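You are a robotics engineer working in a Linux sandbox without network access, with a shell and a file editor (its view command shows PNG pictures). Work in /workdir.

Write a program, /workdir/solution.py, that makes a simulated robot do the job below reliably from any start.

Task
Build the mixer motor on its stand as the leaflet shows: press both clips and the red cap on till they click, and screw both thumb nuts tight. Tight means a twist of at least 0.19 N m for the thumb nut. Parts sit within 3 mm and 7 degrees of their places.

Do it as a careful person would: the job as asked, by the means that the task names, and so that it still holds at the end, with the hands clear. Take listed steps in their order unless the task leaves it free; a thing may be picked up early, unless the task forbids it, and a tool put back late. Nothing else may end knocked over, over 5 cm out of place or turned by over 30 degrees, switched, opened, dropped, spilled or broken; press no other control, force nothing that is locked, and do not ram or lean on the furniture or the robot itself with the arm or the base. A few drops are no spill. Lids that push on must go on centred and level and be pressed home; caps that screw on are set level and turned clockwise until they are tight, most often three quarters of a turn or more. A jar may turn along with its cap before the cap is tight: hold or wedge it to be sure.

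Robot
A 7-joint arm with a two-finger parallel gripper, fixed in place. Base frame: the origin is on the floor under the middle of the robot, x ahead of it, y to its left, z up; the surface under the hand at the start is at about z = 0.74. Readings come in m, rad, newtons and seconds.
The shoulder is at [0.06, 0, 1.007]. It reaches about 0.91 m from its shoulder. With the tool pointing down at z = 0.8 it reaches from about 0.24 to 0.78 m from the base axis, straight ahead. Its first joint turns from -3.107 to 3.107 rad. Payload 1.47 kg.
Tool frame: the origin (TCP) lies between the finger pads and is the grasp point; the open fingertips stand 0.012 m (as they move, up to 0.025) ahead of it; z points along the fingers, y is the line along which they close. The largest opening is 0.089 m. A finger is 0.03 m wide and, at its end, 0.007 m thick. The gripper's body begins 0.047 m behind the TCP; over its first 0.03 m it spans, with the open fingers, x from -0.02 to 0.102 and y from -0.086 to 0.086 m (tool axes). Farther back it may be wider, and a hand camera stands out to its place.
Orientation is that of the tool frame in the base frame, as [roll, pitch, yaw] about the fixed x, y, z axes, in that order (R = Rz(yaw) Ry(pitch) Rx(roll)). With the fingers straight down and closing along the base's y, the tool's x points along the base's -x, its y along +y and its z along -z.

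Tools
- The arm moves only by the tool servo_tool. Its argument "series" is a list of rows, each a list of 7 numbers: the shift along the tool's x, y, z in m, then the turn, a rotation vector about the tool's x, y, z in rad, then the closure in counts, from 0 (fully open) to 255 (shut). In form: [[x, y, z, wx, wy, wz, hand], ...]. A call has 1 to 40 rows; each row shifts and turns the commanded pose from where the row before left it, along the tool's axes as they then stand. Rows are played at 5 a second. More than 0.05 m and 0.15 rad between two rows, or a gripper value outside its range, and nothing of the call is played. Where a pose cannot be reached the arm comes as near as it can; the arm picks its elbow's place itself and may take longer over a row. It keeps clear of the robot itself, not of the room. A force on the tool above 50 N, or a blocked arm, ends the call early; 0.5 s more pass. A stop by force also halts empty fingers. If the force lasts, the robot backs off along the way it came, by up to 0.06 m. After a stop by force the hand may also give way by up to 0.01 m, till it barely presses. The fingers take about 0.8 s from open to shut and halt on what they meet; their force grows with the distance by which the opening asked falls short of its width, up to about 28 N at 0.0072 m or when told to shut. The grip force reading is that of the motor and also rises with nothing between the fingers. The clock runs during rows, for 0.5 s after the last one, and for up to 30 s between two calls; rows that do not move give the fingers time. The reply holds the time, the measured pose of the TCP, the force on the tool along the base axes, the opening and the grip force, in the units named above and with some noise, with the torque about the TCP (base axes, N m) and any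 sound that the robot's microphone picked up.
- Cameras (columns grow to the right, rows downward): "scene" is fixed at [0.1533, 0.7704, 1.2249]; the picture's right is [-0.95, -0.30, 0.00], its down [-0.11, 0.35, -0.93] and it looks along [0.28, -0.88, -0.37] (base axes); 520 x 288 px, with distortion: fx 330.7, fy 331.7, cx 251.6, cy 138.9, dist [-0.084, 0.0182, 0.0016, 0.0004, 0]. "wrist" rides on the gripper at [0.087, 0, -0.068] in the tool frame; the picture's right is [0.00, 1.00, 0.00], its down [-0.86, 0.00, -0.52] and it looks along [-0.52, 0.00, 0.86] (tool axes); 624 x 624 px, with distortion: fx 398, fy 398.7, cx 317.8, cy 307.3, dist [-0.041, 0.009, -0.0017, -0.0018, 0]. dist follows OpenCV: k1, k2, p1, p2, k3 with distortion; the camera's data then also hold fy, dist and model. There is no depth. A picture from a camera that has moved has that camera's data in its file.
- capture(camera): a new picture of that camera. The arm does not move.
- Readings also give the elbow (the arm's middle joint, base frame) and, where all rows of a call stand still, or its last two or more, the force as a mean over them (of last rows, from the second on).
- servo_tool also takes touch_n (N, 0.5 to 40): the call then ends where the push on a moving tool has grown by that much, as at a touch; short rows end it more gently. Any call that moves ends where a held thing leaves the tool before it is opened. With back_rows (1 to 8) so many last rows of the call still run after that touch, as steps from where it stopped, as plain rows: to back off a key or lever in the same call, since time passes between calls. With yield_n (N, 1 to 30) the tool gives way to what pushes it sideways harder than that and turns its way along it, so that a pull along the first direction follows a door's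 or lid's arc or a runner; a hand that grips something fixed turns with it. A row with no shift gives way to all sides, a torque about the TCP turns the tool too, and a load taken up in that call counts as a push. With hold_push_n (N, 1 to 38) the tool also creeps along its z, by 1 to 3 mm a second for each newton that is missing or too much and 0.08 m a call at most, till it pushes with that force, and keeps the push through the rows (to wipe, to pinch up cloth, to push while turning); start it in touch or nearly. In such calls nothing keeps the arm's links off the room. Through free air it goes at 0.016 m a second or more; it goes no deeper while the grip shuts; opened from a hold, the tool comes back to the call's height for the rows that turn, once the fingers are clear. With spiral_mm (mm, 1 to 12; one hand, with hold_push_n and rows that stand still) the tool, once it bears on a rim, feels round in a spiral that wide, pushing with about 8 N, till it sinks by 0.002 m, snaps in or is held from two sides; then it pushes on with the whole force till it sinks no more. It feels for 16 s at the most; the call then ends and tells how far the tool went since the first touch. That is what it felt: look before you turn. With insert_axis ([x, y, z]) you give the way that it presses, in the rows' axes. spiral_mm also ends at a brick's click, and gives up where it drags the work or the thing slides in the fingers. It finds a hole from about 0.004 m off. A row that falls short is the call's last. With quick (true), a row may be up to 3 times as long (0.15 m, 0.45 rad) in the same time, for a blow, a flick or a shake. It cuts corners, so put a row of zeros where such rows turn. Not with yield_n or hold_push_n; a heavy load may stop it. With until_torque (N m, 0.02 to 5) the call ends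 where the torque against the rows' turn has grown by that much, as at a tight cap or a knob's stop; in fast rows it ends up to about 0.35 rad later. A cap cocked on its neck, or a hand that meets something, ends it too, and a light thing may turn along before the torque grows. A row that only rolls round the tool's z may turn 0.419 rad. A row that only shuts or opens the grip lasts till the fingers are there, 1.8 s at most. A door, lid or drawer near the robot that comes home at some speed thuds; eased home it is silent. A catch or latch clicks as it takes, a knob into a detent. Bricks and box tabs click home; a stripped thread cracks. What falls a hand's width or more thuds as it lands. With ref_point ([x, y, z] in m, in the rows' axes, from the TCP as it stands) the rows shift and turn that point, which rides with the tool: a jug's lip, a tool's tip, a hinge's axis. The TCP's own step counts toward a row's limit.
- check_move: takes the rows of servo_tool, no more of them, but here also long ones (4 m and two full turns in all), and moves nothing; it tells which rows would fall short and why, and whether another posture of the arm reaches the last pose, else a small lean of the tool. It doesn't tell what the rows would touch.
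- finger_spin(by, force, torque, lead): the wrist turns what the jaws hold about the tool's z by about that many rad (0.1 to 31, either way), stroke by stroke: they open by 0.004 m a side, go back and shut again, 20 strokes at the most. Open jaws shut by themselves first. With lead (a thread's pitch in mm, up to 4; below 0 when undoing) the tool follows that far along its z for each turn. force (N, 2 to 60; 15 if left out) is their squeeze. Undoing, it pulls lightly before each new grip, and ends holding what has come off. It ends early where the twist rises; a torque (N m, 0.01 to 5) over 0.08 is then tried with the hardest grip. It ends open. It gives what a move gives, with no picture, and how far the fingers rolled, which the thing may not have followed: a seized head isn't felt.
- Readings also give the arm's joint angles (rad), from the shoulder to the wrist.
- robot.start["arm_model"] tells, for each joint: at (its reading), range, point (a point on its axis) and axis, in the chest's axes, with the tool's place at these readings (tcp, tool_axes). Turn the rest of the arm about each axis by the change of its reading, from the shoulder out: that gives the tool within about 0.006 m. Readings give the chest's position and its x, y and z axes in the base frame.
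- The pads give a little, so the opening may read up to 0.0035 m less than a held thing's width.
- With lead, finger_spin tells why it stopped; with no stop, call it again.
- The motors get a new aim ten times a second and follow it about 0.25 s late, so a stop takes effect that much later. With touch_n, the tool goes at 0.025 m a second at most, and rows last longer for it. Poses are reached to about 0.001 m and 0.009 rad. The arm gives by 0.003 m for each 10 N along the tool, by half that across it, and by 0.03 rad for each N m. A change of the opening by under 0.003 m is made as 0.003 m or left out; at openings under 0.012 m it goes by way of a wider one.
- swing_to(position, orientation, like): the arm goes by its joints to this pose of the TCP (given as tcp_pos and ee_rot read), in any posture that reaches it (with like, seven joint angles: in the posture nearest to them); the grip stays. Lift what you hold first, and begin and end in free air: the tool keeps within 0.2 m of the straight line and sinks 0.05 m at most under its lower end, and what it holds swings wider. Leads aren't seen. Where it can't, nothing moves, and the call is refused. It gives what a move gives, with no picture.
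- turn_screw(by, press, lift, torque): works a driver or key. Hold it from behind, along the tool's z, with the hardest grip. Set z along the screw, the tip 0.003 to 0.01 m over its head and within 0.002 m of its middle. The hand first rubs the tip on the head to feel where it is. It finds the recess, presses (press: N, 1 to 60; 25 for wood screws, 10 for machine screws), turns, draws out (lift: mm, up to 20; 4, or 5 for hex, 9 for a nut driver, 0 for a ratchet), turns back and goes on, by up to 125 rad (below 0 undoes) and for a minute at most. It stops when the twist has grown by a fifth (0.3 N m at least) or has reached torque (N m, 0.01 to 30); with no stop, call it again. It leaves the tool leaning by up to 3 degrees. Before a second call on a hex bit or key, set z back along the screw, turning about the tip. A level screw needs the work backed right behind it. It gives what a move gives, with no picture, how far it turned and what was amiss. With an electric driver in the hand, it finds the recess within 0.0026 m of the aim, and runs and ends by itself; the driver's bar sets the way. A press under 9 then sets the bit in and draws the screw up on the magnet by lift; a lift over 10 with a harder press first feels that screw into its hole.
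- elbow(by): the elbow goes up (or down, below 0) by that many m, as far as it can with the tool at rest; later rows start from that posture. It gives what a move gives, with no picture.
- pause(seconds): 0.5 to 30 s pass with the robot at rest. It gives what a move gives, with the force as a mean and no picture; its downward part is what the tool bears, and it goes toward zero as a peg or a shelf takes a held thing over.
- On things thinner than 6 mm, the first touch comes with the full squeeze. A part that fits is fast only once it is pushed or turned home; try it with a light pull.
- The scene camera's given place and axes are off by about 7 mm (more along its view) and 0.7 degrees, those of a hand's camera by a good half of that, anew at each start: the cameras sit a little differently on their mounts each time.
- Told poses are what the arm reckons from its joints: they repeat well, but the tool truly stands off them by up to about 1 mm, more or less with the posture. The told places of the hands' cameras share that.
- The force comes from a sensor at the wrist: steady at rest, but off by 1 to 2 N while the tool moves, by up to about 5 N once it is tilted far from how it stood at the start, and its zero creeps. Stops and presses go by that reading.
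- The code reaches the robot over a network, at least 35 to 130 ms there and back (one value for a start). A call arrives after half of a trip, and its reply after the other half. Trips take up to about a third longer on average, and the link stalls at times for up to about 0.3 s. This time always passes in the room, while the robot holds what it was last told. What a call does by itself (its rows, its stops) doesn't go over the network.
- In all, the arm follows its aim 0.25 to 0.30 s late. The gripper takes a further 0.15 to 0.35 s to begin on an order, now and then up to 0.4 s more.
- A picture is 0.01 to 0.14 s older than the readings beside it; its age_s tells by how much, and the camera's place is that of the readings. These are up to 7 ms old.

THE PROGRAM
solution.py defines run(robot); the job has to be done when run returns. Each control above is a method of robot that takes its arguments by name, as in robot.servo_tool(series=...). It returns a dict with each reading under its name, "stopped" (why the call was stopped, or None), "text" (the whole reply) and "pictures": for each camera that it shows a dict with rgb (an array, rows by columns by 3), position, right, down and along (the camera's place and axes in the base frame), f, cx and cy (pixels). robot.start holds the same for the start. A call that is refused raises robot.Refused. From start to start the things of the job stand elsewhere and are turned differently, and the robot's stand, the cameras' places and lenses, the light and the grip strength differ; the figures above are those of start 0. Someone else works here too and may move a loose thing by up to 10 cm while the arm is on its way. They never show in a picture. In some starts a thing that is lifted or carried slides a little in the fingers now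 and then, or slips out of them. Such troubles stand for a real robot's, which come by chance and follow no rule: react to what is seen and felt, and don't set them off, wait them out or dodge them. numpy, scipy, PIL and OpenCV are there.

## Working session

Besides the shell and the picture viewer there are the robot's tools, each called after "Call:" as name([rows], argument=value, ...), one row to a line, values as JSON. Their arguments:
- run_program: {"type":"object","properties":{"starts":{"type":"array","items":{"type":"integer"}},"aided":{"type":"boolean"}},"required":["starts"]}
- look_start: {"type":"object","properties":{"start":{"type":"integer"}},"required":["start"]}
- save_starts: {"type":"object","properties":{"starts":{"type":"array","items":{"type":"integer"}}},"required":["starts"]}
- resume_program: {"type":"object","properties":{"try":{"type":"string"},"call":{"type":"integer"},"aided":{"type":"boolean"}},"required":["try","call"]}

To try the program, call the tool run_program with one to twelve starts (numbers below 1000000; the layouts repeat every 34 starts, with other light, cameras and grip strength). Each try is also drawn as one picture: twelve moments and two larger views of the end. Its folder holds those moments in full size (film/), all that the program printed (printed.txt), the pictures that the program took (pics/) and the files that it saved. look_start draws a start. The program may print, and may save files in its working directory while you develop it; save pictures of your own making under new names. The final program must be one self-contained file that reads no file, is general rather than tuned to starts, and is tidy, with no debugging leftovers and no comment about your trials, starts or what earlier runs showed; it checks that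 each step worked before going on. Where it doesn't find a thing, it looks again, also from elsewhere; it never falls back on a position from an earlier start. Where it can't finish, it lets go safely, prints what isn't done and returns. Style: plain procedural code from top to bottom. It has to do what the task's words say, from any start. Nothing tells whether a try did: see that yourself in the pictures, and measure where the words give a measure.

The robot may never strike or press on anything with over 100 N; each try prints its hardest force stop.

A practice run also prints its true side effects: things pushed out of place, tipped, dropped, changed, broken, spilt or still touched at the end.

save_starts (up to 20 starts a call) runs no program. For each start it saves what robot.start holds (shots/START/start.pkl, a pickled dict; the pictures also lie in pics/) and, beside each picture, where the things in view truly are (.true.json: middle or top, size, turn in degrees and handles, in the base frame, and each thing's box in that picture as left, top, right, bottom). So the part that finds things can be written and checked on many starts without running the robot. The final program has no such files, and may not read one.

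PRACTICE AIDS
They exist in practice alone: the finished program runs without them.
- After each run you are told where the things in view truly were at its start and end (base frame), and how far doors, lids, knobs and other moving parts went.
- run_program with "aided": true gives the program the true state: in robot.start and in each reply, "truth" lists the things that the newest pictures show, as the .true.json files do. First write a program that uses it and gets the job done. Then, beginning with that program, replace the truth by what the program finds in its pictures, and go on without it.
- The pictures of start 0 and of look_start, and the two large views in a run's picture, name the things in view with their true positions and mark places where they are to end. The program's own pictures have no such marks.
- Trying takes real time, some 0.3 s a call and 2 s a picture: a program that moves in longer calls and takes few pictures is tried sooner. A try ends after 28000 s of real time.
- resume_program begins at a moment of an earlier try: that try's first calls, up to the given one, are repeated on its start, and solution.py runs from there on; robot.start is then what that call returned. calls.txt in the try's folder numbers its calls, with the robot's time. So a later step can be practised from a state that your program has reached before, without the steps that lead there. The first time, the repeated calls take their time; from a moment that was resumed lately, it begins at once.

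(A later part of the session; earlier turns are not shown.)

```bash
cd /workdir && cat src/40_arm.py src/50_look.py
```

```text
# ---------------------------------------------------------------- the arm's kinematics

def forward(job, joints):
    """The tool's pose on the bench, the Jacobian, and a point and the direction of each joint's axis."""
    arm, T = job.arm, job.from_base @ job.arm.chest
    points, axes = np.zeros((7, 3)), np.zeros((7, 3))
    for i in range(7):
        points[i], axes[i] = T[:3, :3] @ arm.points[i] + T[:3, 3], T[:3, :3] @ arm.axes[i]
        R = cv2.Rodrigues(arm.axes[i] * (joints[i] - arm.at[i]))[0]
        T = T @ frame(arm.points[i] - R @ arm.points[i], R)
    T = T @ arm.tool
    return T, np.vstack([np.cross(axes, T[:3, 3] - points).T, 250 * axes.T]), points, axes


def posture(job, T, near=None):
    """Joint angles with the elbow up that put the tool at T, or None if it is out of comfortable reach.

    With near, they are those that the arm comes to from that posture. The elbow swings aside to spare the last joint.
    """
    based = inverse(job.from_base) @ T
    out = based[:3, 3] - 245 * based[:3, 2] - job.arm.chest[:3, 3] - job.arm.points[1]
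    if np.linalg.norm(out) > 735:
        return None
    upright = turn_onto(based[:3, 2], -Z) @ based[:3, :3]
    roll = (heading(out) - heading(upright[:, 0]) + 180) % 360 - 180
    joints = np.array([np.radians(heading(out)), 0.3, 0, 1.9, 0, 0.9, np.radians(roll)] if near is None else near)
    low, high = job.arm.limits.T + [[0.12], [-0.12]]
    low[3], high[3] = 0.5, 2.9
    for _ in range(30):
        now, J, _, _ = forward(job, joints)
        error = np.r_[T[:3, 3] - now[:3, 3], 250 * cv2.Rodrigues(T[:3, :3] @ now[:3, :3].T)[0][:, 0]]
        if np.linalg.norm(error) < 0.5:
            if near is None and abs(joints[6]) > 2.8:
                return posture(job, T, joints + np.sign(joints[6]) * np.array([0.7, 0, -0.8, 0, 0.6, 0, -0.4]))
            return joints if abs(joints[6]) < 2.95 else None
        J[:, 2] = 0
        step = np.linalg.solve(J.T @ J + 100 * np.eye(7), J.T @ error)
        joints = joints + step * min(1, 0.5 / np.abs(step).max())
        if near is None and abs(joints[4]) > 1.75:
            joints[4:] = joints[4] - np.sign(joints[4]) * np.pi, -joints[5], joints[6] + np.pi
        joints[:6] = np.clip(joints, low, high)[:6]
        joints[6] = (joints[6] + np.pi) % (2 * np.pi) - np.pi if near is None else joints[6]
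    return None


def shoulder_place(job):
    return apply(job.from_base @ job.arm.chest, job.arm.points[1])


def shoulder_way(job, point):
    """The level direction from the shoulder to a point."""
    return unit((point - shoulder_place(job)) * (1, 1, 0))


def forearm_points(job, joints):
    """Middles of the balls, FOREARM in radius, that enclose the wrist and the forearm."""
    T, _, points, axes = forward(job, joints)
    wrist, flange = points[5], apply(T, (0, 0, -215))
    return np.array([flange, (flange + wrist) / 2, wrist + 25 * axes[5], wrist - 25 * axes[5]]
                    + [wrist - length * axes[4] for length in (50, 100, 170, 250)])


# ---------------------------------------------------------------- the map of what stands on the bench

MAP_LOW, MAP_SIZE = np.array([-700.0, -420.0]), (1400, 760)
FOREARM = 56


@functools.lru_cache(None)
def outer_points(solids, step):
    return skin_points(solids, step)


@functools.lru_cache(None)
def hand_points(opening):
    """Points on the fingers, and on the rest of the hand."""
    pads = skin_points(fingers(opening), 2.5)
    return pads.astype(np.float32), np.vstack([skin_points(linkage(opening), 5), outer_points(tuple(BODY), 6)]).astype(np.float32)


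def add_to_map(heights, solids, T):
    P = apply(T, outer_points(tuple(solids), 1.0))
    at = np.rint(P[:, :2] - MAP_LOW).astype(int).clip(0, np.array(MAP_SIZE) - 1)
    np.maximum.at(heights, (at[:, 0], at[:, 1]), P[:, 2].astype(np.float32))


def fixture_map(job):
    """Heights, in cells of 1 mm, of the stand, the board, the leaflet, the wall and the next benches."""
    heights = np.zeros(MAP_SIZE, np.float32)
    face = [box(-210, 210, -5, 300, -1, 0), box(-210, 210, 299, 300, -65, 0)]
    for solids, T in ((STAND.solids, np.eye(4)), (BOARD.solids, job.board), (face, job.leaflet)):
        add_to_map(heights, solids, T)
    heights = cv2.morphologyEx(heights, cv2.MORPH_CLOSE, np.ones((3, 3)))
    x, y = MAP_LOW[0] + np.arange(MAP_SIZE[0]), MAP_LOW[1] + np.arange(MAP_SIZE[1])
    heights[np.ix_(np.abs(x) > MAT_HIGH[0] + 70, y > MAT_LOW[1])] = 90
    heights[np.ix_(np.abs(x) > MAT_HIGH[0] + 70, y > 90)] = 280
    heights[:, y > MAT_HIGH[1]] = 2000
    return heights


def widened(heights, by):
    """The map with everything grown sideways."""
    if by > 12:
        coarse = widened(cv2.dilate(heights, np.ones((5, 5)))[2::5, 2::5], round(by / 5))
        return np.repeat(np.repeat(coarse, 5, 0), 5, 1)
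    return cv2.dilate(heights, cv2.getStructuringElement(cv2.MORPH_ELLIPSE, (2 * by + 1, 2 * by + 1)))


def obstacles(job, without=(), extra=(), over=None):
    """A map of everything but the given parts, or another map with more on it.

    Called with a margin, the result gives the heights grown sideways by that.
    """
    heights = (over(0) if over else job.floor).copy()
    loose = [p for p in job.parts if not over and p.pose is not None and not any(p is q for q in without)]
    for solids, T in [(p.kind.model.solids, p.pose) for p in loose] + list(extra):
        add_to_map(heights, solids, T)
    return functools.lru_cache(None)(functools.partial(widened, heights))


def height_over(heights, points):
    """The least height of the points over the map (along the last axis but one)."""
    i = (points[..., 0] - (MAP_LOW[0] - 0.5)).astype(np.int32).clip(0, MAP_SIZE[0] - 1)
    j = (points[..., 1] - (MAP_LOW[1] - 0.5)).astype(np.int32).clip(0, MAP_SIZE[1] - 1)
    return (points[..., 2] - heights[i, j]).min(-1)


def arm_room(job, ground, joints):
    return height_over(ground(FOREARM), forearm_points(job, joints)) - FOREARM


# ---------------------------------------------------------------- moving

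def say(job, *words):  #dev
    print(f"[{getattr(job.robot, 'n', 0)} {job.time:.0f}s]", *[np.round(w, 2) if isinstance(w, (float, np.ndarray)) else w for w in words], flush=True)  #dev


def give_up(why):
    """Breaks off the present attempt."""
    raise RuntimeError(why)


def note(job, reply):
    job.reply = reply
    if "tcp_pos" in reply:
        R = Rotation.from_euler("xyz", reply["ee_rot"]).as_matrix()
        job.tool = job.from_base @ frame(np.array(reply["tcp_pos"]) * 1000, R)
        job.opening = reply["grip_width"] * 1000
        job.time = reply["time_s"]  #dev
        job.joints = np.array(reply["joint angles"])
        job.clicked |= any(word in str(reply.get("heard")) for word in ("snap", "click"))
        if job.held and (abs(job.opening - job.width) > 2.5 or "left the tool" in str(reply["stopped"])):
            job.aim = job.tool
            give_up(f"the {job.held.kind.name} has slipped")
    return reply


def counts_for(opening):
    return int(np.clip(round(255 - opening * 2.85), 0, 255))


def rows_to(job, start, goal, stride):
    turn = rotvec(start[:3, :3].T @ goal[:3, :3])
    shift = goal[:3, 3] - start[:3, 3]
    n = int(max(np.linalg.norm(shift) / stride, np.linalg.norm(turn) / 0.14)) + 1
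    return [[*((start[:3, :3] @ cv2.Rodrigues(turn * i / n)[0]).T @ shift / n / 1000).tolist(),
             *(turn / n).tolist(), job.closure] for i in range(n)]


def glide(job, *goals, stride=45.0, settle=0, **options):
    """Moves the tool through the goals on straight lines. Tells whether it got there without a stop."""
    rows = [row for start, goal in zip((job.aim,) + goals, goals) for row in rows_to(job, start, goal, stride)]
    rows += [[0.0] * 6 + [job.closure]] * settle
    for first in range(0, len(rows), 40):
        if note(job, job.robot.servo_tool(series=rows[first:first + 40], **options))["stopped"]:
            line = unit(goals[-1][:3, 3] - job.aim[:3, 3])
            on_line = shifted(job.aim, line * (line @ (job.tool[:3, 3] - job.aim[:3, 3])))
            near = np.linalg.norm(on_line[:3, 3] - job.tool[:3, 3]) < 2 and angle_of(inverse(on_line) @ job.tool) < 1
            job.aim = on_line if near else job.tool
            return False
    job.aim = goals[-1]
    return True


def set_fingers(job, opening):
    job.closure = counts_for(opening)
    note(job, job.robot.servo_tool(series=[[0.0] * 6 + [job.closure]]))


def swing(job, T, joints):
    based = inverse(job.from_base) @ T
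    try:
        reply = job.robot.swing_to(position=(based[:3, 3] / 1000).tolist(), like=joints.tolist(),
                                   orientation=Rotation.from_matrix(based[:3, :3]).as_euler("xyz").tolist())
    except job.robot.Refused:
        way = np.linspace(job.joints, joints, 3 + int(np.abs(joints - job.joints).max() * 5))[1:-1]
        return move_to(job, *[forward(job, q)[0] for q in way], T)
    job.aim = job.tool if note(job, reply)["stopped"] else T
    if reply["stopped"]:
        give_up(f"a swing was stopped: {reply['stopped']}")


def load_points(job):
    """Points on the hand and on what it holds, in the tool's axes."""
    points = [p[::3] for opening in (job.opening, (255 - job.closure) / 2.85) for p in hand_points(round(opening))]
    if job.held:
        points.append(apply(job.in_hand, outer_points(tuple(job.held.kind.model.solids), 4)))
    return np.vstack(points)


def line_room(heights, points, start, end):
    """The least height of the points over the map as the tool goes straight from one pose to another near it."""
    return height_over(heights, np.linspace(apply(start, points), apply(end, points), 18)).min()


def raised(job, T, joints, z, ground, points):
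    """T lifted to the height z, and drawn toward the shoulder as far as it takes to stay in reach."""
    inward = -shoulder_way(job, T[:3, 3])
    for pull in (0, 10, 20, 35, 55, 80, 120, -20, -50):
        high = shifted(T, max(z - T[2, 3], 0) * Z + pull * inward)
        there = posture(job, high, joints)
        if there is not None and (not pull or line_room(ground(3), points, T, high) > 2):
            return high, there
    return None, None


def move_to(job, *goals, **options):
    """Glides through free air."""
    if not glide(job, *goals, **options):
        give_up(job.reply["stopped"])
    if np.linalg.norm(job.tool[:3, 3] - job.aim[:3, 3]) > 1.7 or angle_of(inverse(job.aim) @ job.tool) > 1.5:
        say(job, "resync", job.tool[:3, 3] - job.aim[:3, 3], angle_of(inverse(job.aim) @ job.tool))  #dev
        job.aim = job.tool


def swing_ends(job, goal, last, ground, points):
    """Poses over the tool and over the goal, as low as may be, between which the arm can swing with room to spare."""
    tallest = max([p.kind.top for p in job.parts if not p.fitted and p is not job.held] + [40])
    over = [tallest + 15 - (points @ T[2, :3]).min() for T in (job.aim, goal)]
    spares = [(45, 55)] * int(np.abs(last - job.joints)[4:6].max() > 0.7) + [(22, 25), (10, 12)]
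    for least, (beside, below), z in itertools.product((over, (0, 0)), spares, range(0, 480, 20)):
        high, joints = raised(job, goal, last, max(z, least[1]), ground, points)
        start, first = raised(job, job.aim, job.joints, max(z, least[0]), ground, points)
        if start is None and job.aim[2, 3] > z:
            start, first = job.aim, job.joints
        if high is not None and start is not None:
            way = np.linspace(first, joints, 6 + int(np.abs(joints - first).max() * 14))
            if all(height_over(ground(beside), apply(forward(job, q)[0], points)) > below and arm_room(job, ground, q) > 5 for q in way):
                return start, high, joints
    give_up("no free way for the arm")


def travel(job, goal):
    """Brings the tool to a pose in free air: up, across by the joints, and down."""
    ground, points = obstacles(job, [job.held]), load_points(job)
    if angle_of(inverse(job.aim) @ goal) < 9 and np.linalg.norm(goal[:3, 3] - job.aim[:3, 3]) < 170:
        start, high = (shifted(T, (max(job.aim[2, 3], goal[2, 3]) - T[2, 3]) * Z) for T in (job.aim, goal))
        if all(posture(job, T, job.joints) is not None for T in (start, high, goal)):
            if line_room(ground(10), points, job.aim, goal) > 10:
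                return move_to(job, goal)
            if line_room(ground(6), points, start, high) > 6:
                return move_to(job, start, high, goal)
    last = posture(job, goal)
    if last is None:
        give_up("a pose is out of reach")
    start, high, joints = swing_ends(job, goal, last, ground, points)
    if np.linalg.norm(start[:3, 3] - job.aim[:3, 3]) > 0.1:
        move_to(job, start)
    swing(job, high, joints)
    if np.linalg.norm(goal[:3, 3] - high[:3, 3]) > 0.1:
        move_to(job, goal)
# ---------------------------------------------------------------- looking at the bench

def place_view(job, view):
    """Sets the camera's pose on the bench, and where the hand hides the view."""
    view.pose = job.from_base @ view.told @ job.mount_error
    view.tool = job.from_base @ view.told @ inverse(job.mount)
    view.blockers = view.hand = [(fingers(view.opening - 0.6) + linkage(view.opening) + BODY[:1], view.tool)]
    return view


def look(job):
    view = make_view(job.robot.capture(camera="wrist")["pictures"]["wrist"])
    view.opening = job.opening
    job.mounts.append(inverse(job.tool) @ job.from_base @ view.told)
    if not job.calibrated:
        job.mount = frame(np.mean(job.mounts, 0)[:3, 3], Rotation.from_matrix(np.array(job.mounts)[:, :3, :3]).mean().as_matrix())
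    place_view(job, view)
    job.robot.keep(view)  #dev
    return view


def view_pose(job, target, distance, facing, lean):
    """The tool's pose that has the target in the middle of the picture.

    The camera stands off the tool toward the heading `facing`; lean swings the fingers that way.
    """
    R = rot(Z, facing + 180) @ rot(Y, lean) @ DOWN
    return frame(target - R @ (job.mount[:3, 3] + distance * job.mount[:3, 2]), R)


def look_from(job, poses):
    """Takes a picture from the first of these poses that is free and in reach. Gives it in a list, or none."""
    ground, points = obstacles(job, [job.held]), load_points(job)
    for T in poses:
        joints = posture(job, T)
        if joints is not None and arm_room(job, ground, joints) > 10 and height_over(ground(10), apply(T, points)) > 20:
            travel(job, T)
            return [look(job)]
    return []


def look_at(job, target, distance, turns=(0,), leans=(31,)):
    outward = heading(shoulder_way(job, target))
    return look_from(job, (view_pose(job, target, distance + farther, outward + turn, lean)
                           for farther, lean, turn in itertools.product((0, 40, 90), leans, turns)))


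def rebase(job, T, views):
    """Makes the pose T the origin of the bench axes."""
    back = inverse(T)
    job.from_base, job.aim, job.tool = back @ job.from_base, back @ job.aim, back @ job.tool
    for view in views:
        place_view(job, view)


def locate_stand(job):
    """Looks down on the bench from high up, ever farther to the sides, till the stand is found."""
    shoulder = shoulder_place(job) * (1, 1, 0)
    ahead = heading(job.tool[:3, 3] - shoulder)
    glide(job, shifted(job.aim, max(390 - job.aim[2, 3], 0) * Z))
    for height, aside in itertools.product((500, 440), (0, -40, 40, -80, 80)):
        T = view_pose(job, shoulder + 500 * rot(Z, ahead + aside) @ X, height, ahead + aside, 31)
        swing(job, T, posture(job, T))
        view = look(job)
        stand, match = find_stand(view, shoulder)
        if match > 0.45:
            rebase(job, stand, [view])
            return view
    give_up("the stand was not found")


def pad_edges(job, views):
    """Where the tip and the far edge of each open pad show: their middles on the hand, pixels and normals."""
    y, z = views[0].opening / 2 + 0.4, tip_ahead(views[0].opening)
    camera = Record(**{**vars(views[0]), "pose": job.mount @ job.mount_error})
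    tone, steps, found = np.mean([view.tone for view in views], (0, 3)), np.arange(-14, 14, 0.25), []
    for k, (a, b) in itertools.product(SIDES, [((10, y, z - 1.8), (-10, y, z - 1.8)), ((-14.9, y, z - 6), (-14.9, y, z - 30))]):
        P = np.linspace(a, b, 13) * (1, k, 1)
        pixels, normals = edge_pixels(camera, np.eye(4), P, k * unit(P[0] - P[1]))
        profile = sample(tone, pixels[:, None] + normals[:, None] * steps[:, None]).mean(0)
        found.append((P[6], pixels[6] + normals[6] * steps[2 + np.argmax(profile[4:] - profile[:-4])], normals[6]))
    return camera, *map(np.array, zip(*found))


def calibrate(job, views, with_pads):
    """Finds how the wrist camera truly sits, together with the stand's place, from views of the stand."""
    seen, marks = [], STAND.points[::12]
    for view in views:
        if in_picture(view, project(view, (0, 0, 20)), 60):
            T = sweep(STAND, [frame(R=rot(Z, yaw)) for yaw in (-2, 0, 2)], [view], 4 if with_pads else 12, 1.0)[0][1]
            T, match = fit(STAND, T, [view], (5, 5, 4, 1, 1, 2), (4, 3, 2, 2))
            if match > 0.4:
                seen.append((view, project(view, apply(T, marks))))
    if len(seen) < 3:
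        give_up("too few good views of the stand")
    camera, pads, pixels, normals = pad_edges(job, views)

    def misses(x):
        error, stand = nudged(np.eye(4), x[:6]), nudged(np.eye(4), np.r_[x[6:9], 0, 0, x[9]])
        camera.pose = job.mount @ error
        out = [x[:6] / (4, 4, 4, 0.5, 0.5, 0.5), [x[10]]]
        out += [((project(camera, pads) - pixels) * normals).sum(1) * with_pads] * 40
        for view, wanted in seen:
            view.pose = job.from_base @ view.told @ error
            out.append((project(view, apply(stand, marks * (1 + x[10] / 100))) - wanted).ravel())
        return np.concatenate(out)

    x = least_squares(misses, np.zeros(11), loss="soft_l1", f_scale=0.4).x
    job.mount_error, job.calibrated = nudged(np.eye(4), x[:6]), True
    rebase(job, nudged(np.eye(4), np.r_[x[6:9], 0, 0, x[9]]), views)


def stand_views(job):
    return [view for turns, lean in (((0,), 0), ((115, 95), 5), ((-115, -95), 5))
            for view in look_at(job, 50 * Z, 250, turns, (lean, 15))]


def bench_views(job):
    """Pictures from above that cover the mat."""
    spots = [(-290, -130), (-300, 100), (-60, 0), (280, 90), (280, -130), (0, -150)]
    return [view for x, y in spots for view in look_at(job, np.array([x, y, 0.0]), 300, (0,), (22, 10, 35, 0, 45))]


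def begin(robot):
    model = robot.start["arm_model"]
    chest = frame(np.array(robot.start["chest position"]) * 1000)
    arm = Record(chest=chest, at=np.array(model["at"]), limits=np.array(model["range"]),
                 points=np.array(model["point"]) * 1000, axes=unit(np.array(model["axis"])),
                 tool=frame(np.array(model["tcp"]) * 1000,
                            Rotation.from_matrix(np.array(model["tool_axes"]).T).as_matrix()))
    job = Record(robot=robot, arm=arm, from_base=frame(-MAT_HEIGHT * Z), closure=0, held=None, parts=[], lost_at=[], keep_clear=[],
                 clicked=False, board=BOARD_NEAR, leaflet=LEAFLET_NEAR, mount_error=np.eye(4), calibrated=False)
    note(job, robot.start)
    job.aim = job.tool
    job.mount = inverse(job.tool) @ job.from_base @ make_view(robot.start["pictures"]["wrist"]).told
    job.mounts = [job.mount]
    job.floor = fixture_map(job)
    return job


def views_round(job, place, distance):
    """Two pictures of a place from different sides."""
    return [view for turns in ((25, 0, 60), (-70, -40, 100)) for view in look_at(job, place, distance, turns, (15, 25, 0, 40))]


def all_found(job):
    return all(part.pose is not None for part in job.parts)


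def find_all(job, views, least):
    """Finds the parts that the views show clearly, then takes a closer look at what is in doubt."""
    doubtful = find_parts(job, views, SURE)
    if doubtful:
        for place in doubtful[:6]:
            views += views_round(job, place, 190)
        find_parts(job, views, least)


def find_fixtures(job, views):
    job.board = find_fixture(BOARD, job.board, views, 25)
    job.leaflet = find_fixture(LEAFLET_FOOT, job.leaflet, views, 75)
    job.floor = fixture_map(job)


def search(job, kind):
    """Looks for lost parts: where one was lost, then all over the bench, then closer and from other sides."""
    set_fingers(job, 90)
    near = [view for place in job.lost_at for view in views_round(job, place, 260)]
    job.lost_at = []
    if near:
        forget_moved(job, near)
        find_all(job, near, SURE)
    if all_found(job) or not near and not missing(job, kind):
        return
    views = bench_views(job)
    find_fixtures(job, views)
    forget_moved(job, views)
    find_all(job, views, SURE - 0.06)
    for turns, spots in (((70, 40, 0), itertools.product((-340, -170, 0, 170, 340), (-130, 30))),
                         ((-70, -40, 0), [(-320, 200), (-230, 220), (-250, -50), (-80, 30), (80, 30), (250, -50), (270, 220), (350, 200)])):
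        if missing(job, kind):
            views += [view for x, y in spots for view in look_at(job, np.array([x, y, 0.0]), 230, turns, (15, 30, 0, 45))]
            find_all(job, views, LIKELY)


def missing(job, kind):
    """Tells whether no loose part of a kind has a known place."""
    return not any(p.kind is kind and not p.fitted and p.pose is not None for p in job.parts)


def survey(job):
    """Finds the stand, the board, the leaflet and the parts."""
    views = [locate_stand(job)] + stand_views(job)
    bench = bench_views(job)
    views += bench
    for with_pads in (False, True):
        calibrate(job, views, with_pads)
    job.mat = mat_colour(bench)
    find_fixtures(job, views)
    job.parts = [Record(kind=kind, pose=None, fitted=False, doubts=0, moves=0, sure=0.0) for kind in KINDS for _ in range(kind.count)]
    find_all(job, views, SURE - 0.06)
```

```bash
cd /workdir && cat src/60_plan.py src/80_main.py
```

```text
# ---------------------------------------------------------------- planning how to take a part and set it down

LEANS = (0, 10, -10, 20, -20, 25, -25, 30, -30, 35, -35, 40, -40, 45, 50, 55, 60)
# Where the middle of a grip may lie on the pad, counted from the middle of the fingertip.
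PAD_PLACES = np.array([(x, 0, -depth) for x in np.arange(-15, 15.1, 1.5)
                       for depth in (-11, -9, -7, -5.5, *np.arange(-4, 7, 0.7), 8, 10, 13, 16)], np.float32)
OFF_AXIS = (PAD_PLACES[:, 0] != 0) | (PAD_PLACES[:, 2] < -4.5)
SIDEWAYS = np.arange(-22, 23, 2.0)
TIP_ROOM = 0.6
EASY = 19
MARGIN_COSTS = np.array([2.5, 1.5, 1.5])


def squared(kind, T):
    """The same pose, with a round part spun so that its y axis is level."""
    tilt = between(Z, T[:3, 2])
    if not kind.round:
        return T
    if 2 < tilt < 178:
        return frame(T[:3, 3], rot(Z, heading(T[:3, 2])) @ rot(Y, tilt))
    R = rot(Y, 180 * (tilt > 90))
    return frame(T[:3, 3], turn_onto(R[:, 2], T[:3, 2]) @ R)


def site(job, part, T, fall=0.0, ground=None):
    """A place where a part lies or is to lie. fall is how far above it the part may be let go."""
    bare = ground or obstacles(job, [part])
    return Record(pose=squared(part.kind, T), fall=fall, seat=None, bare=bare, full=obstacles(job, extra=[(part.kind.model.solids, T)], over=bare),
                  rooms={}, postures={}, picks=None)


def lean_of(R):
    return between(R[:3, 2], -Z)


def hand_room(where, T, width, gap, offsets):
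    """For the tool at T plus each offset: its height over all that is below it, and the same with three wider margins."""
    level = unit(np.cross(T[:3, 1], Z))
    shifts = (SIDEWAYS[:, None, None] * level).astype(np.float32)

    def near(points):
        P = apply(T, points).astype(np.float32)
        return P[height_over(where.full(35), P[:, None]) < 30]

    def least(P, ground):
        heights = height_over(ground, P + shifts) if len(P) else np.full(len(shifts), 30.0)
        return np.interp(offsets @ level, SIDEWAYS, heights) + offsets[..., 2]

    shut, opened, rest = map(near, (hand_points(round(width))[0], *hand_points(round(width + 2 * gap))))
    room = np.min([least(shut, where.bare(1)) - TIP_ROOM, least(opened, where.full(1)) - TIP_ROOM,
                   least(rest, where.full(3)) - 3], 0)
    return room, np.array([least(opened[::2], where.bare(2)), least(opened[::2], where.bare(4)), least(rest[::2], where.bare(8)) - 8])


def room_at(where, R, centre, width, gap):
    """The TCP and the hand's room for each place on the pad that a grip's middle may take."""
    key = (R * 200).round().astype(int).tobytes(), centre.round().astype(int).tobytes(), width, gap
    if key not in where.rooms:
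        T, offsets = frame(centre - tip_ahead(width) * R[:, 2], R), -PAD_PLACES @ R.T
        where.rooms[key] = T[:3, 3] + offsets, *hand_room(where, T, width, gap, offsets)
    return where.rooms[key]


def posture_cost(job, where, T):
    """What speaks against the arm's posture at T: infinite unless it can work there and straight above."""
    key = (T[:3, :3] * 200).round().astype(int).tobytes(), (T[:3, 3] / 15).round().astype(int).tobytes()
    if key not in where.postures:
        joints = posture(job, T)
        good = (joints is not None and arm_room(job, where.full, joints) > 0
                and posture(job, shifted(T, 70 * Z), joints) is not None)
        where.postures[key] = 5 * abs(joints[2]) if good else np.inf
    return where.postures[key]


def pinches(kind, T):
    """The ways to set the hand to a part at T with the line of closing level, the plainest first."""
    found = []
    for grip_ in kind.grips:
        lines = [grip_.across, -grip_.across] if grip_.across is not None else [rot(Z, a) @ X for a in range(0, 360, 15)]
        for line in lines:
            y = T[:3, :3] @ line
            if abs(y[2]) < 0.2:
                z = unit(y * y[2] - Z)
                found += [Record(grip=grip_, line=line, R=np.c_[np.cross(y, z), y, z] @ rot(Y, lean), costs=None,
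                                 cost=grip_.cost + (lean / 22) ** 2 + 8 * abs(y[2])) for lean in LEANS]
    return sorted(found, key=lambda pinch: pinch.cost)


def pinch_costs(job, kind, start, pinch):
    """For each place on the pad, what speaks against taking the part so: infinite where it can't be done."""
    if pinch.costs is None:
        grip_, T = pinch.grip, start.pose
        to_tool, centre = pinch.R.T @ T[:3, :3], apply(T, grip_.centre)
        costs, pinch.gaps = np.full(len(PAD_PLACES), np.inf), np.zeros(len(PAD_PLACES))
        for gap, extra in [(6, 0), (3, 1.5)] + [(11, 1)] * int(grip_.width == 59 and tilt_of(kind, T) > 45):
            pinch.origins, pinch.room, ample = room_at(start, pinch.R, centre, grip_.width, gap)
            now = np.where(pinch.room > 0, extra + MARGIN_COSTS @ (ample < 0), np.inf)
            pinch.gaps[now < costs] = gap
            costs = np.minimum(costs, now)
        places = PAD_PLACES[costs < np.inf]
        face = np.array([u * grip_.reach[0] * np.cross(Z, pinch.line) + v * grip_.reach[1] * Z for v in np.linspace(-1, 1, 15)
                         for u in np.linspace(-1, 1, 7 if grip_.reach[0] else 1)]) @ to_tool.T + places[:, None]
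        inward = np.minimum(14.5 - np.abs(face[..., 0]), -1.5 - face[..., 2])
        bite = inward.max(1)
        held_at = np.sum(face * (inward > 0)[..., None], 1) / np.maximum(np.sum(inward > 0, 1), 1)[:, None]
        lever = np.linalg.norm(np.cross(held_at - places - (kind.middle - grip_.centre) @ to_tool.T, to_tool[:, 2]), axis=1)
        skin = (kind.skin - grip_.centre) @ to_tool.T
        skin = skin[np.abs(skin[:, 1]) > grip_.width / 2 + 1.2]
        good = bite > 1.4
        if len(skin):
            skin = skin[::len(skin) // 300 + 1] + (places[good] + tip_ahead(grip_.width) * Z)[:, None]
            good[good] = distance_to(fingers(grip_.width), skin).min(1) > 1.5
        costs[costs < np.inf] += np.where(good, 12 / np.clip(bite, 1, 12) + 0.04 * np.abs(places[:, 0]) + 0.01 * lever, np.inf)
        if costs.min() < np.inf:
            costs += posture_cost(job, start, frame(pinch.origins[costs.argmin()], pinch.R))
        pinch.costs = costs
    return pinch.costs


def alike_poses(kind, T):
    """All poses in which a part counts as being at T."""
    spins = [frame(R=rot(Z, a)) for a in range(0, 360, 15)] if kind.round else [np.eye(4)]
    return [T @ S @ spin for S in kind.same for spin in spins]


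def best_move(job, kind, start, goal, limit=30.0):
    """The best way to take a part at one site and set it down at another, or None."""
    start.picks = start.picks or pinches(kind, start.pose)
    ends, best = np.array(alike_poses(kind, goal.pose)), None
    screwed = kind is NUT and goal.seat is not None
    for pinch in start.picks:
        if pinch.cost + 1 > limit:
            break
        turn = angle_of(job.aim[:3, :3].T @ pinch.R) / 150
        turned = ends[:, :3, :3] @ start.pose[:3, :3].T @ pinch.R
        leans = np.degrees(np.arccos(np.clip(-turned[:, 2, 2], -1, 1)))
        plain = pinch.cost + turn + (leans / 22) ** 2 + (3 - np.einsum("nij,ij->n", turned, pinch.R)) / 6
        for i in np.argsort(plain):
            if leans[i] > (1 if screwed else 66) or abs(turned[i, 2, 1]) > 0.3 or plain[i] + 1 > limit:
                continue
            if plain[i] + pinch_costs(job, kind, start, pinch).min() > limit:
                break
            origins, room, ample = room_at(goal, turned[i], apply(ends[i], pinch.grip.centre), pinch.grip.width, 3)
            lift = np.maximum(-room, 0)
            costs = plain[i] + pinch.costs + 5 * lift / (goal.fall + 2) + MARGIN_COSTS @ (ample + lift < 0)
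            costs[(lift > goal.fall) | screwed & OFF_AXIS] = np.inf
            j = costs.argmin()
            if costs[j] < limit:
                costs[j] += posture_cost(job, goal, frame(origins[j] + lift[j] * Z, turned[i]))
            if costs[j] < limit:
                limit = costs[j]
                best = Record(cost=costs[j], start=start, goal=goal, end=ends[i], pick=frame(pinch.origins[j], pinch.R), grip=pinch.grip,
                              gap=pinch.gaps[j], lift=lift[j], place=frame(origins[j] + lift[j] * Z, turned[i]), room=pinch.room[j])
    return best


def free_spots(job, part, ground, count=4):
    """Level places with room round them, within easy reach and away from the stand."""
    x, y = np.meshgrid(np.arange(MAT_LOW[0] + 50, MAT_HIGH[0] - 50, 8), np.arange(MAT_LOW[1] + 45, 120, 8))
    i, j = (x - MAP_LOW[0]).astype(int), (y - MAP_LOW[1]).astype(int)
    level, reach, ground = job.floor[i, j], int(part.kind.radius + 8), obstacles(job, extra=job.keep_clear, over=ground)
    flat = (ground(reach)[i, j] < level + 0.5) & (-widened(-job.floor, reach)[i, j] > level - 0.5) & (level < 13)
    shoulder = shoulder_place(job)
    worth = -np.abs(np.hypot(x - shoulder[0], y - shoulder[1]) - 500) / 100 - 3 * (np.hypot(x, y) < 140) - 0.5 * (level > 1)
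    for margin, height in ((reach + 15, 10), (reach + 35, 10), (80, 20), (120, 40), (170, 60)):
        worth += ground(margin)[i, j] < height
    spots = []
    for place in np.dstack([x, y, level])[flat][np.argsort(-worth[flat])]:
        if len(spots) < count and all(np.linalg.norm(place - other) > 70 for other in spots):
            spots.append(place)
    return spots


def tilt_of(kind, T):
    """How far a part at T is from standing as it does in the motor."""
    return min(between((T @ S)[:3, 2], Z) for S in kind.same)


def rest_sites(job, part, T, spots, ground, upright_only=False):
    """Places to set a part down on the way, those that leave it nearest to upright first."""
    kind = part.kind
    rests = sorted((turn_onto(up, Z) for up in kind.rests if kind is not ARMATURE), key=lambda R: tilt_of(kind, frame(R=R)))
    for R in rests[:1 if upright_only else None]:
        if tilt_of(kind, frame(R=R)) < tilt_of(kind, T) + 30:
            yaws = (0,) if kind.round and abs(R[2, 2]) > 0.99 else (0, 90, 180, 270, 45, 135, 225, 315)
            for spot in spots:
                poses = []
                for yaw in yaws:
                    pose = laid(job, kind, rot(Z, heading(shoulder_way(job, spot)) + yaw) @ R, spot)
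                    if all(difference(kind, pose, other)[1] > 5 for other in poses):
                        poses.append(pose)
                        yield site(job, part, pose, 5.0, ground)


def seat_site(job, part, seat, ground):
    goal = site(job, part, seat.pose, seat.fall, ground)
    goal.seat = seat
    return goal


def next_move(job, part, seat, ground=None):
    """Straight to the seat if that is easy; else, or with no seat, to a resting place from which the way is open."""
    kind, ground = part.kind, ground or obstacles(job, [part])
    start = site(job, part, part.pose, ground=ground)
    goal = seat and seat_site(job, part, seat, ground)
    direct = goal and best_move(job, kind, start, goal)
    if direct and direct.cost < EASY:
        return direct
    spots, fallback = free_spots(job, part, ground), None
    for rest in rest_sites(job, part, part.pose, spots, ground):
        move = best_move(job, kind, start, rest)
        if move and (not goal or best_move(job, kind, rest, goal, EASY) or tilt_of(kind, rest.pose) > 5 and any(
                best_move(job, kind, rest, later) for later in rest_sites(job, part, rest.pose, spots[:2], ground, True))):
            return move if not direct or move.cost < direct.cost else direct
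        if move and not fallback and tilt_of(kind, rest.pose) < tilt_of(kind, part.pose) - 30:
            fallback = move
        if all(pinch.costs is not None and pinch.costs.min() == np.inf for pinch in start.picks):
            break
    return direct or fallback


def loose_parts(job, near=np.zeros(3)):
    """The parts that lie at known places and are still to be fitted, the nearest first."""
    parts = [part for part in job.parts if not part.fitted and part.pose is not None]
    return sorted(parts, key=lambda part: np.linalg.norm((middle_of(part.kind, part.pose) - near)[:2]))


def hemmed_in_later(job, part):
    """Tells whether the growing motor would make a part hard to take."""
    last = max(i for i, seat in enumerate(SEATS) if seat.kind is part.kind)
    done = [p for p in job.parts if p is part or all(seat.kind is not p.kind for seat in SEATS[last + 1:])]
    ground = obstacles(job, done, [(seat.kind.model.solids, seat.pose) for seat in SEATS[:last]])
    move = next_move(job, part, SEATS[last], ground)
    return move is None or move.cost > EASY - 3


def in_the_way(job, part, seat):
    """The loose parts that hinder the move which an empty bench would allow. Keeps the room for that move clear."""
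    move = next_move(job, part, seat, obstacles(job, loose_parts(job)))
    if not move:
        return []
    opening = round(move.grip.width + 12)
    job.keep_clear = [(fingers(opening) + linkage(opening) + BODY, T) for T in (move.pick, move.place)]
    hand = np.vstack([apply(T, np.vstack(hand_points(opening))) for T in (move.pick, move.place)])
    return [other for other in loose_parts(job) if other is not part and other.moves < 3 and np.any(
        (np.linalg.norm((hand - middle_of(other.kind, other.pose))[:, :2], axis=1) < min(other.kind.radius, 45) + 6)
        & (hand[:, 2] < apply(other.pose, other.kind.skin)[:, 2].max() + 6))]


def choose_move(job, seat):
    """The next part to be moved, and how: one for the seat, or else one that is in the way of such."""
    wanted = sorted((part for part in loose_parts(job) if part.kind is seat.kind), key=lambda part: part.doubts // 2)
    for part in wanted:
        move = next_move(job, part, seat)
        if move:
            return part, move
    for part in wanted:
        for other in in_the_way(job, part, seat):
            move = next_move(job, other, None)
            if move:
                other.moves += 1
                return other, move
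    give_up(f"no way was found to take the {seat.kind.name}")


# ---------------------------------------------------------------- the job

def rise(job):
    """Lifts the hand straight up, clear of the motor and the loose parts."""
    depth = -height_over(obstacles(job, [job.held])(8), apply(job.aim, load_points(job)))
    glide(job, shifted(job.aim, np.clip(depth + 30, 0, 170) * Z), stride=20)


def recover(job):
    """After a mishap: puts back what is still in the fingers, notes where to look, and lifts the hand clear."""
    part, job.held = job.held, None
    note(job, job.robot.pause(seconds=1))
    job.aim = job.tool
    if part:
        place = job.tool[:3, 3] * (1, 1, 0)
        if job.opening > 2:
            job.held, job.width, place = part, job.opening, middle_of(part.kind, part.pose)
            rise(job)
            travel(job, shifted(job.taken_at, 45 * Z))
            lower(job, job.taken_at)
            job.held = None
            set_fingers(job, job.opening + 7)
            glide(job, shifted(job.aim, 45 * Z), stride=20)
        job.lost_at.append(place)
        part.pose = None
    rise(job)


def attempt(job, step, *arguments):
    """Runs a step; after a mishap in it, brings the hand back to a safe state."""
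    for action in [functools.partial(step, job, *arguments)] + [functools.partial(recover, job)] * 3:
        try:
            return action()
        except (RuntimeError, job.robot.Refused) as why:
            print(f"Trying again: {why}.")


def shift_part(job, part, move):
    say(job, "PLAN", part.kind.name, move.cost, "w", move.grip.width, "lean", round(lean_of(move.pick)), round(lean_of(move.place)), "lift", move.lift, "seat" if move.goal.seat else move.end[:3, 3])  #dev
    pick = approach(job, part, move)
    if pick is not None:
        take(job, part, move, pick)
        put(job, part, move)


def clear_stand(job):
    """Moves one part away that the growing motor would hem in. Tells when there is none left."""
    if job.lost_at:
        search(job, BEARING)
    for part in loose_parts(job):
        if not part.moves and np.linalg.norm(middle_of(part.kind, part.pose)[:2]) < 170:
            move = part.kind is not ARMATURE and hemmed_in_later(job, part) and next_move(job, part, None)
            if move:
                return shift_part(job, part, move)
            part.moves = 1
    return True


def work_on(job, seat):
    """Takes the next step toward filling a seat."""
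    if job.lost_at or missing(job, seat.kind):
        search(job, seat.kind)
    if missing(job, seat.kind):
        give_up(f"the {seat.kind.name} was not found")
    shift_part(job, *choose_move(job, seat))


def fitted_count(job):
    return sum(part.fitted for part in job.parts)


def build(job):
    any(attempt(job, clear_stand) for _ in range(12))
    for number, seat in enumerate(SEATS):
        if fitted_count(job) == number: job.robot.checkpoint(job, number)  #dev
        job.keep_clear = []
        for _ in range(14):
            if fitted_count(job) == number:
                attempt(job, work_on, seat)
        if fitted_count(job) == number:
            break


def run(robot):
    job = begin(robot)
    try:
        survey(job)
        build(job)
    except (RuntimeError, robot.Refused) as why:
        print(f"Stopped: {why}.")
    left = [seat.kind.name for seat in SEATS[fitted_count(job):]]
    print("Not done: " + ", ".join(left) if left else "The motor is built.")
```

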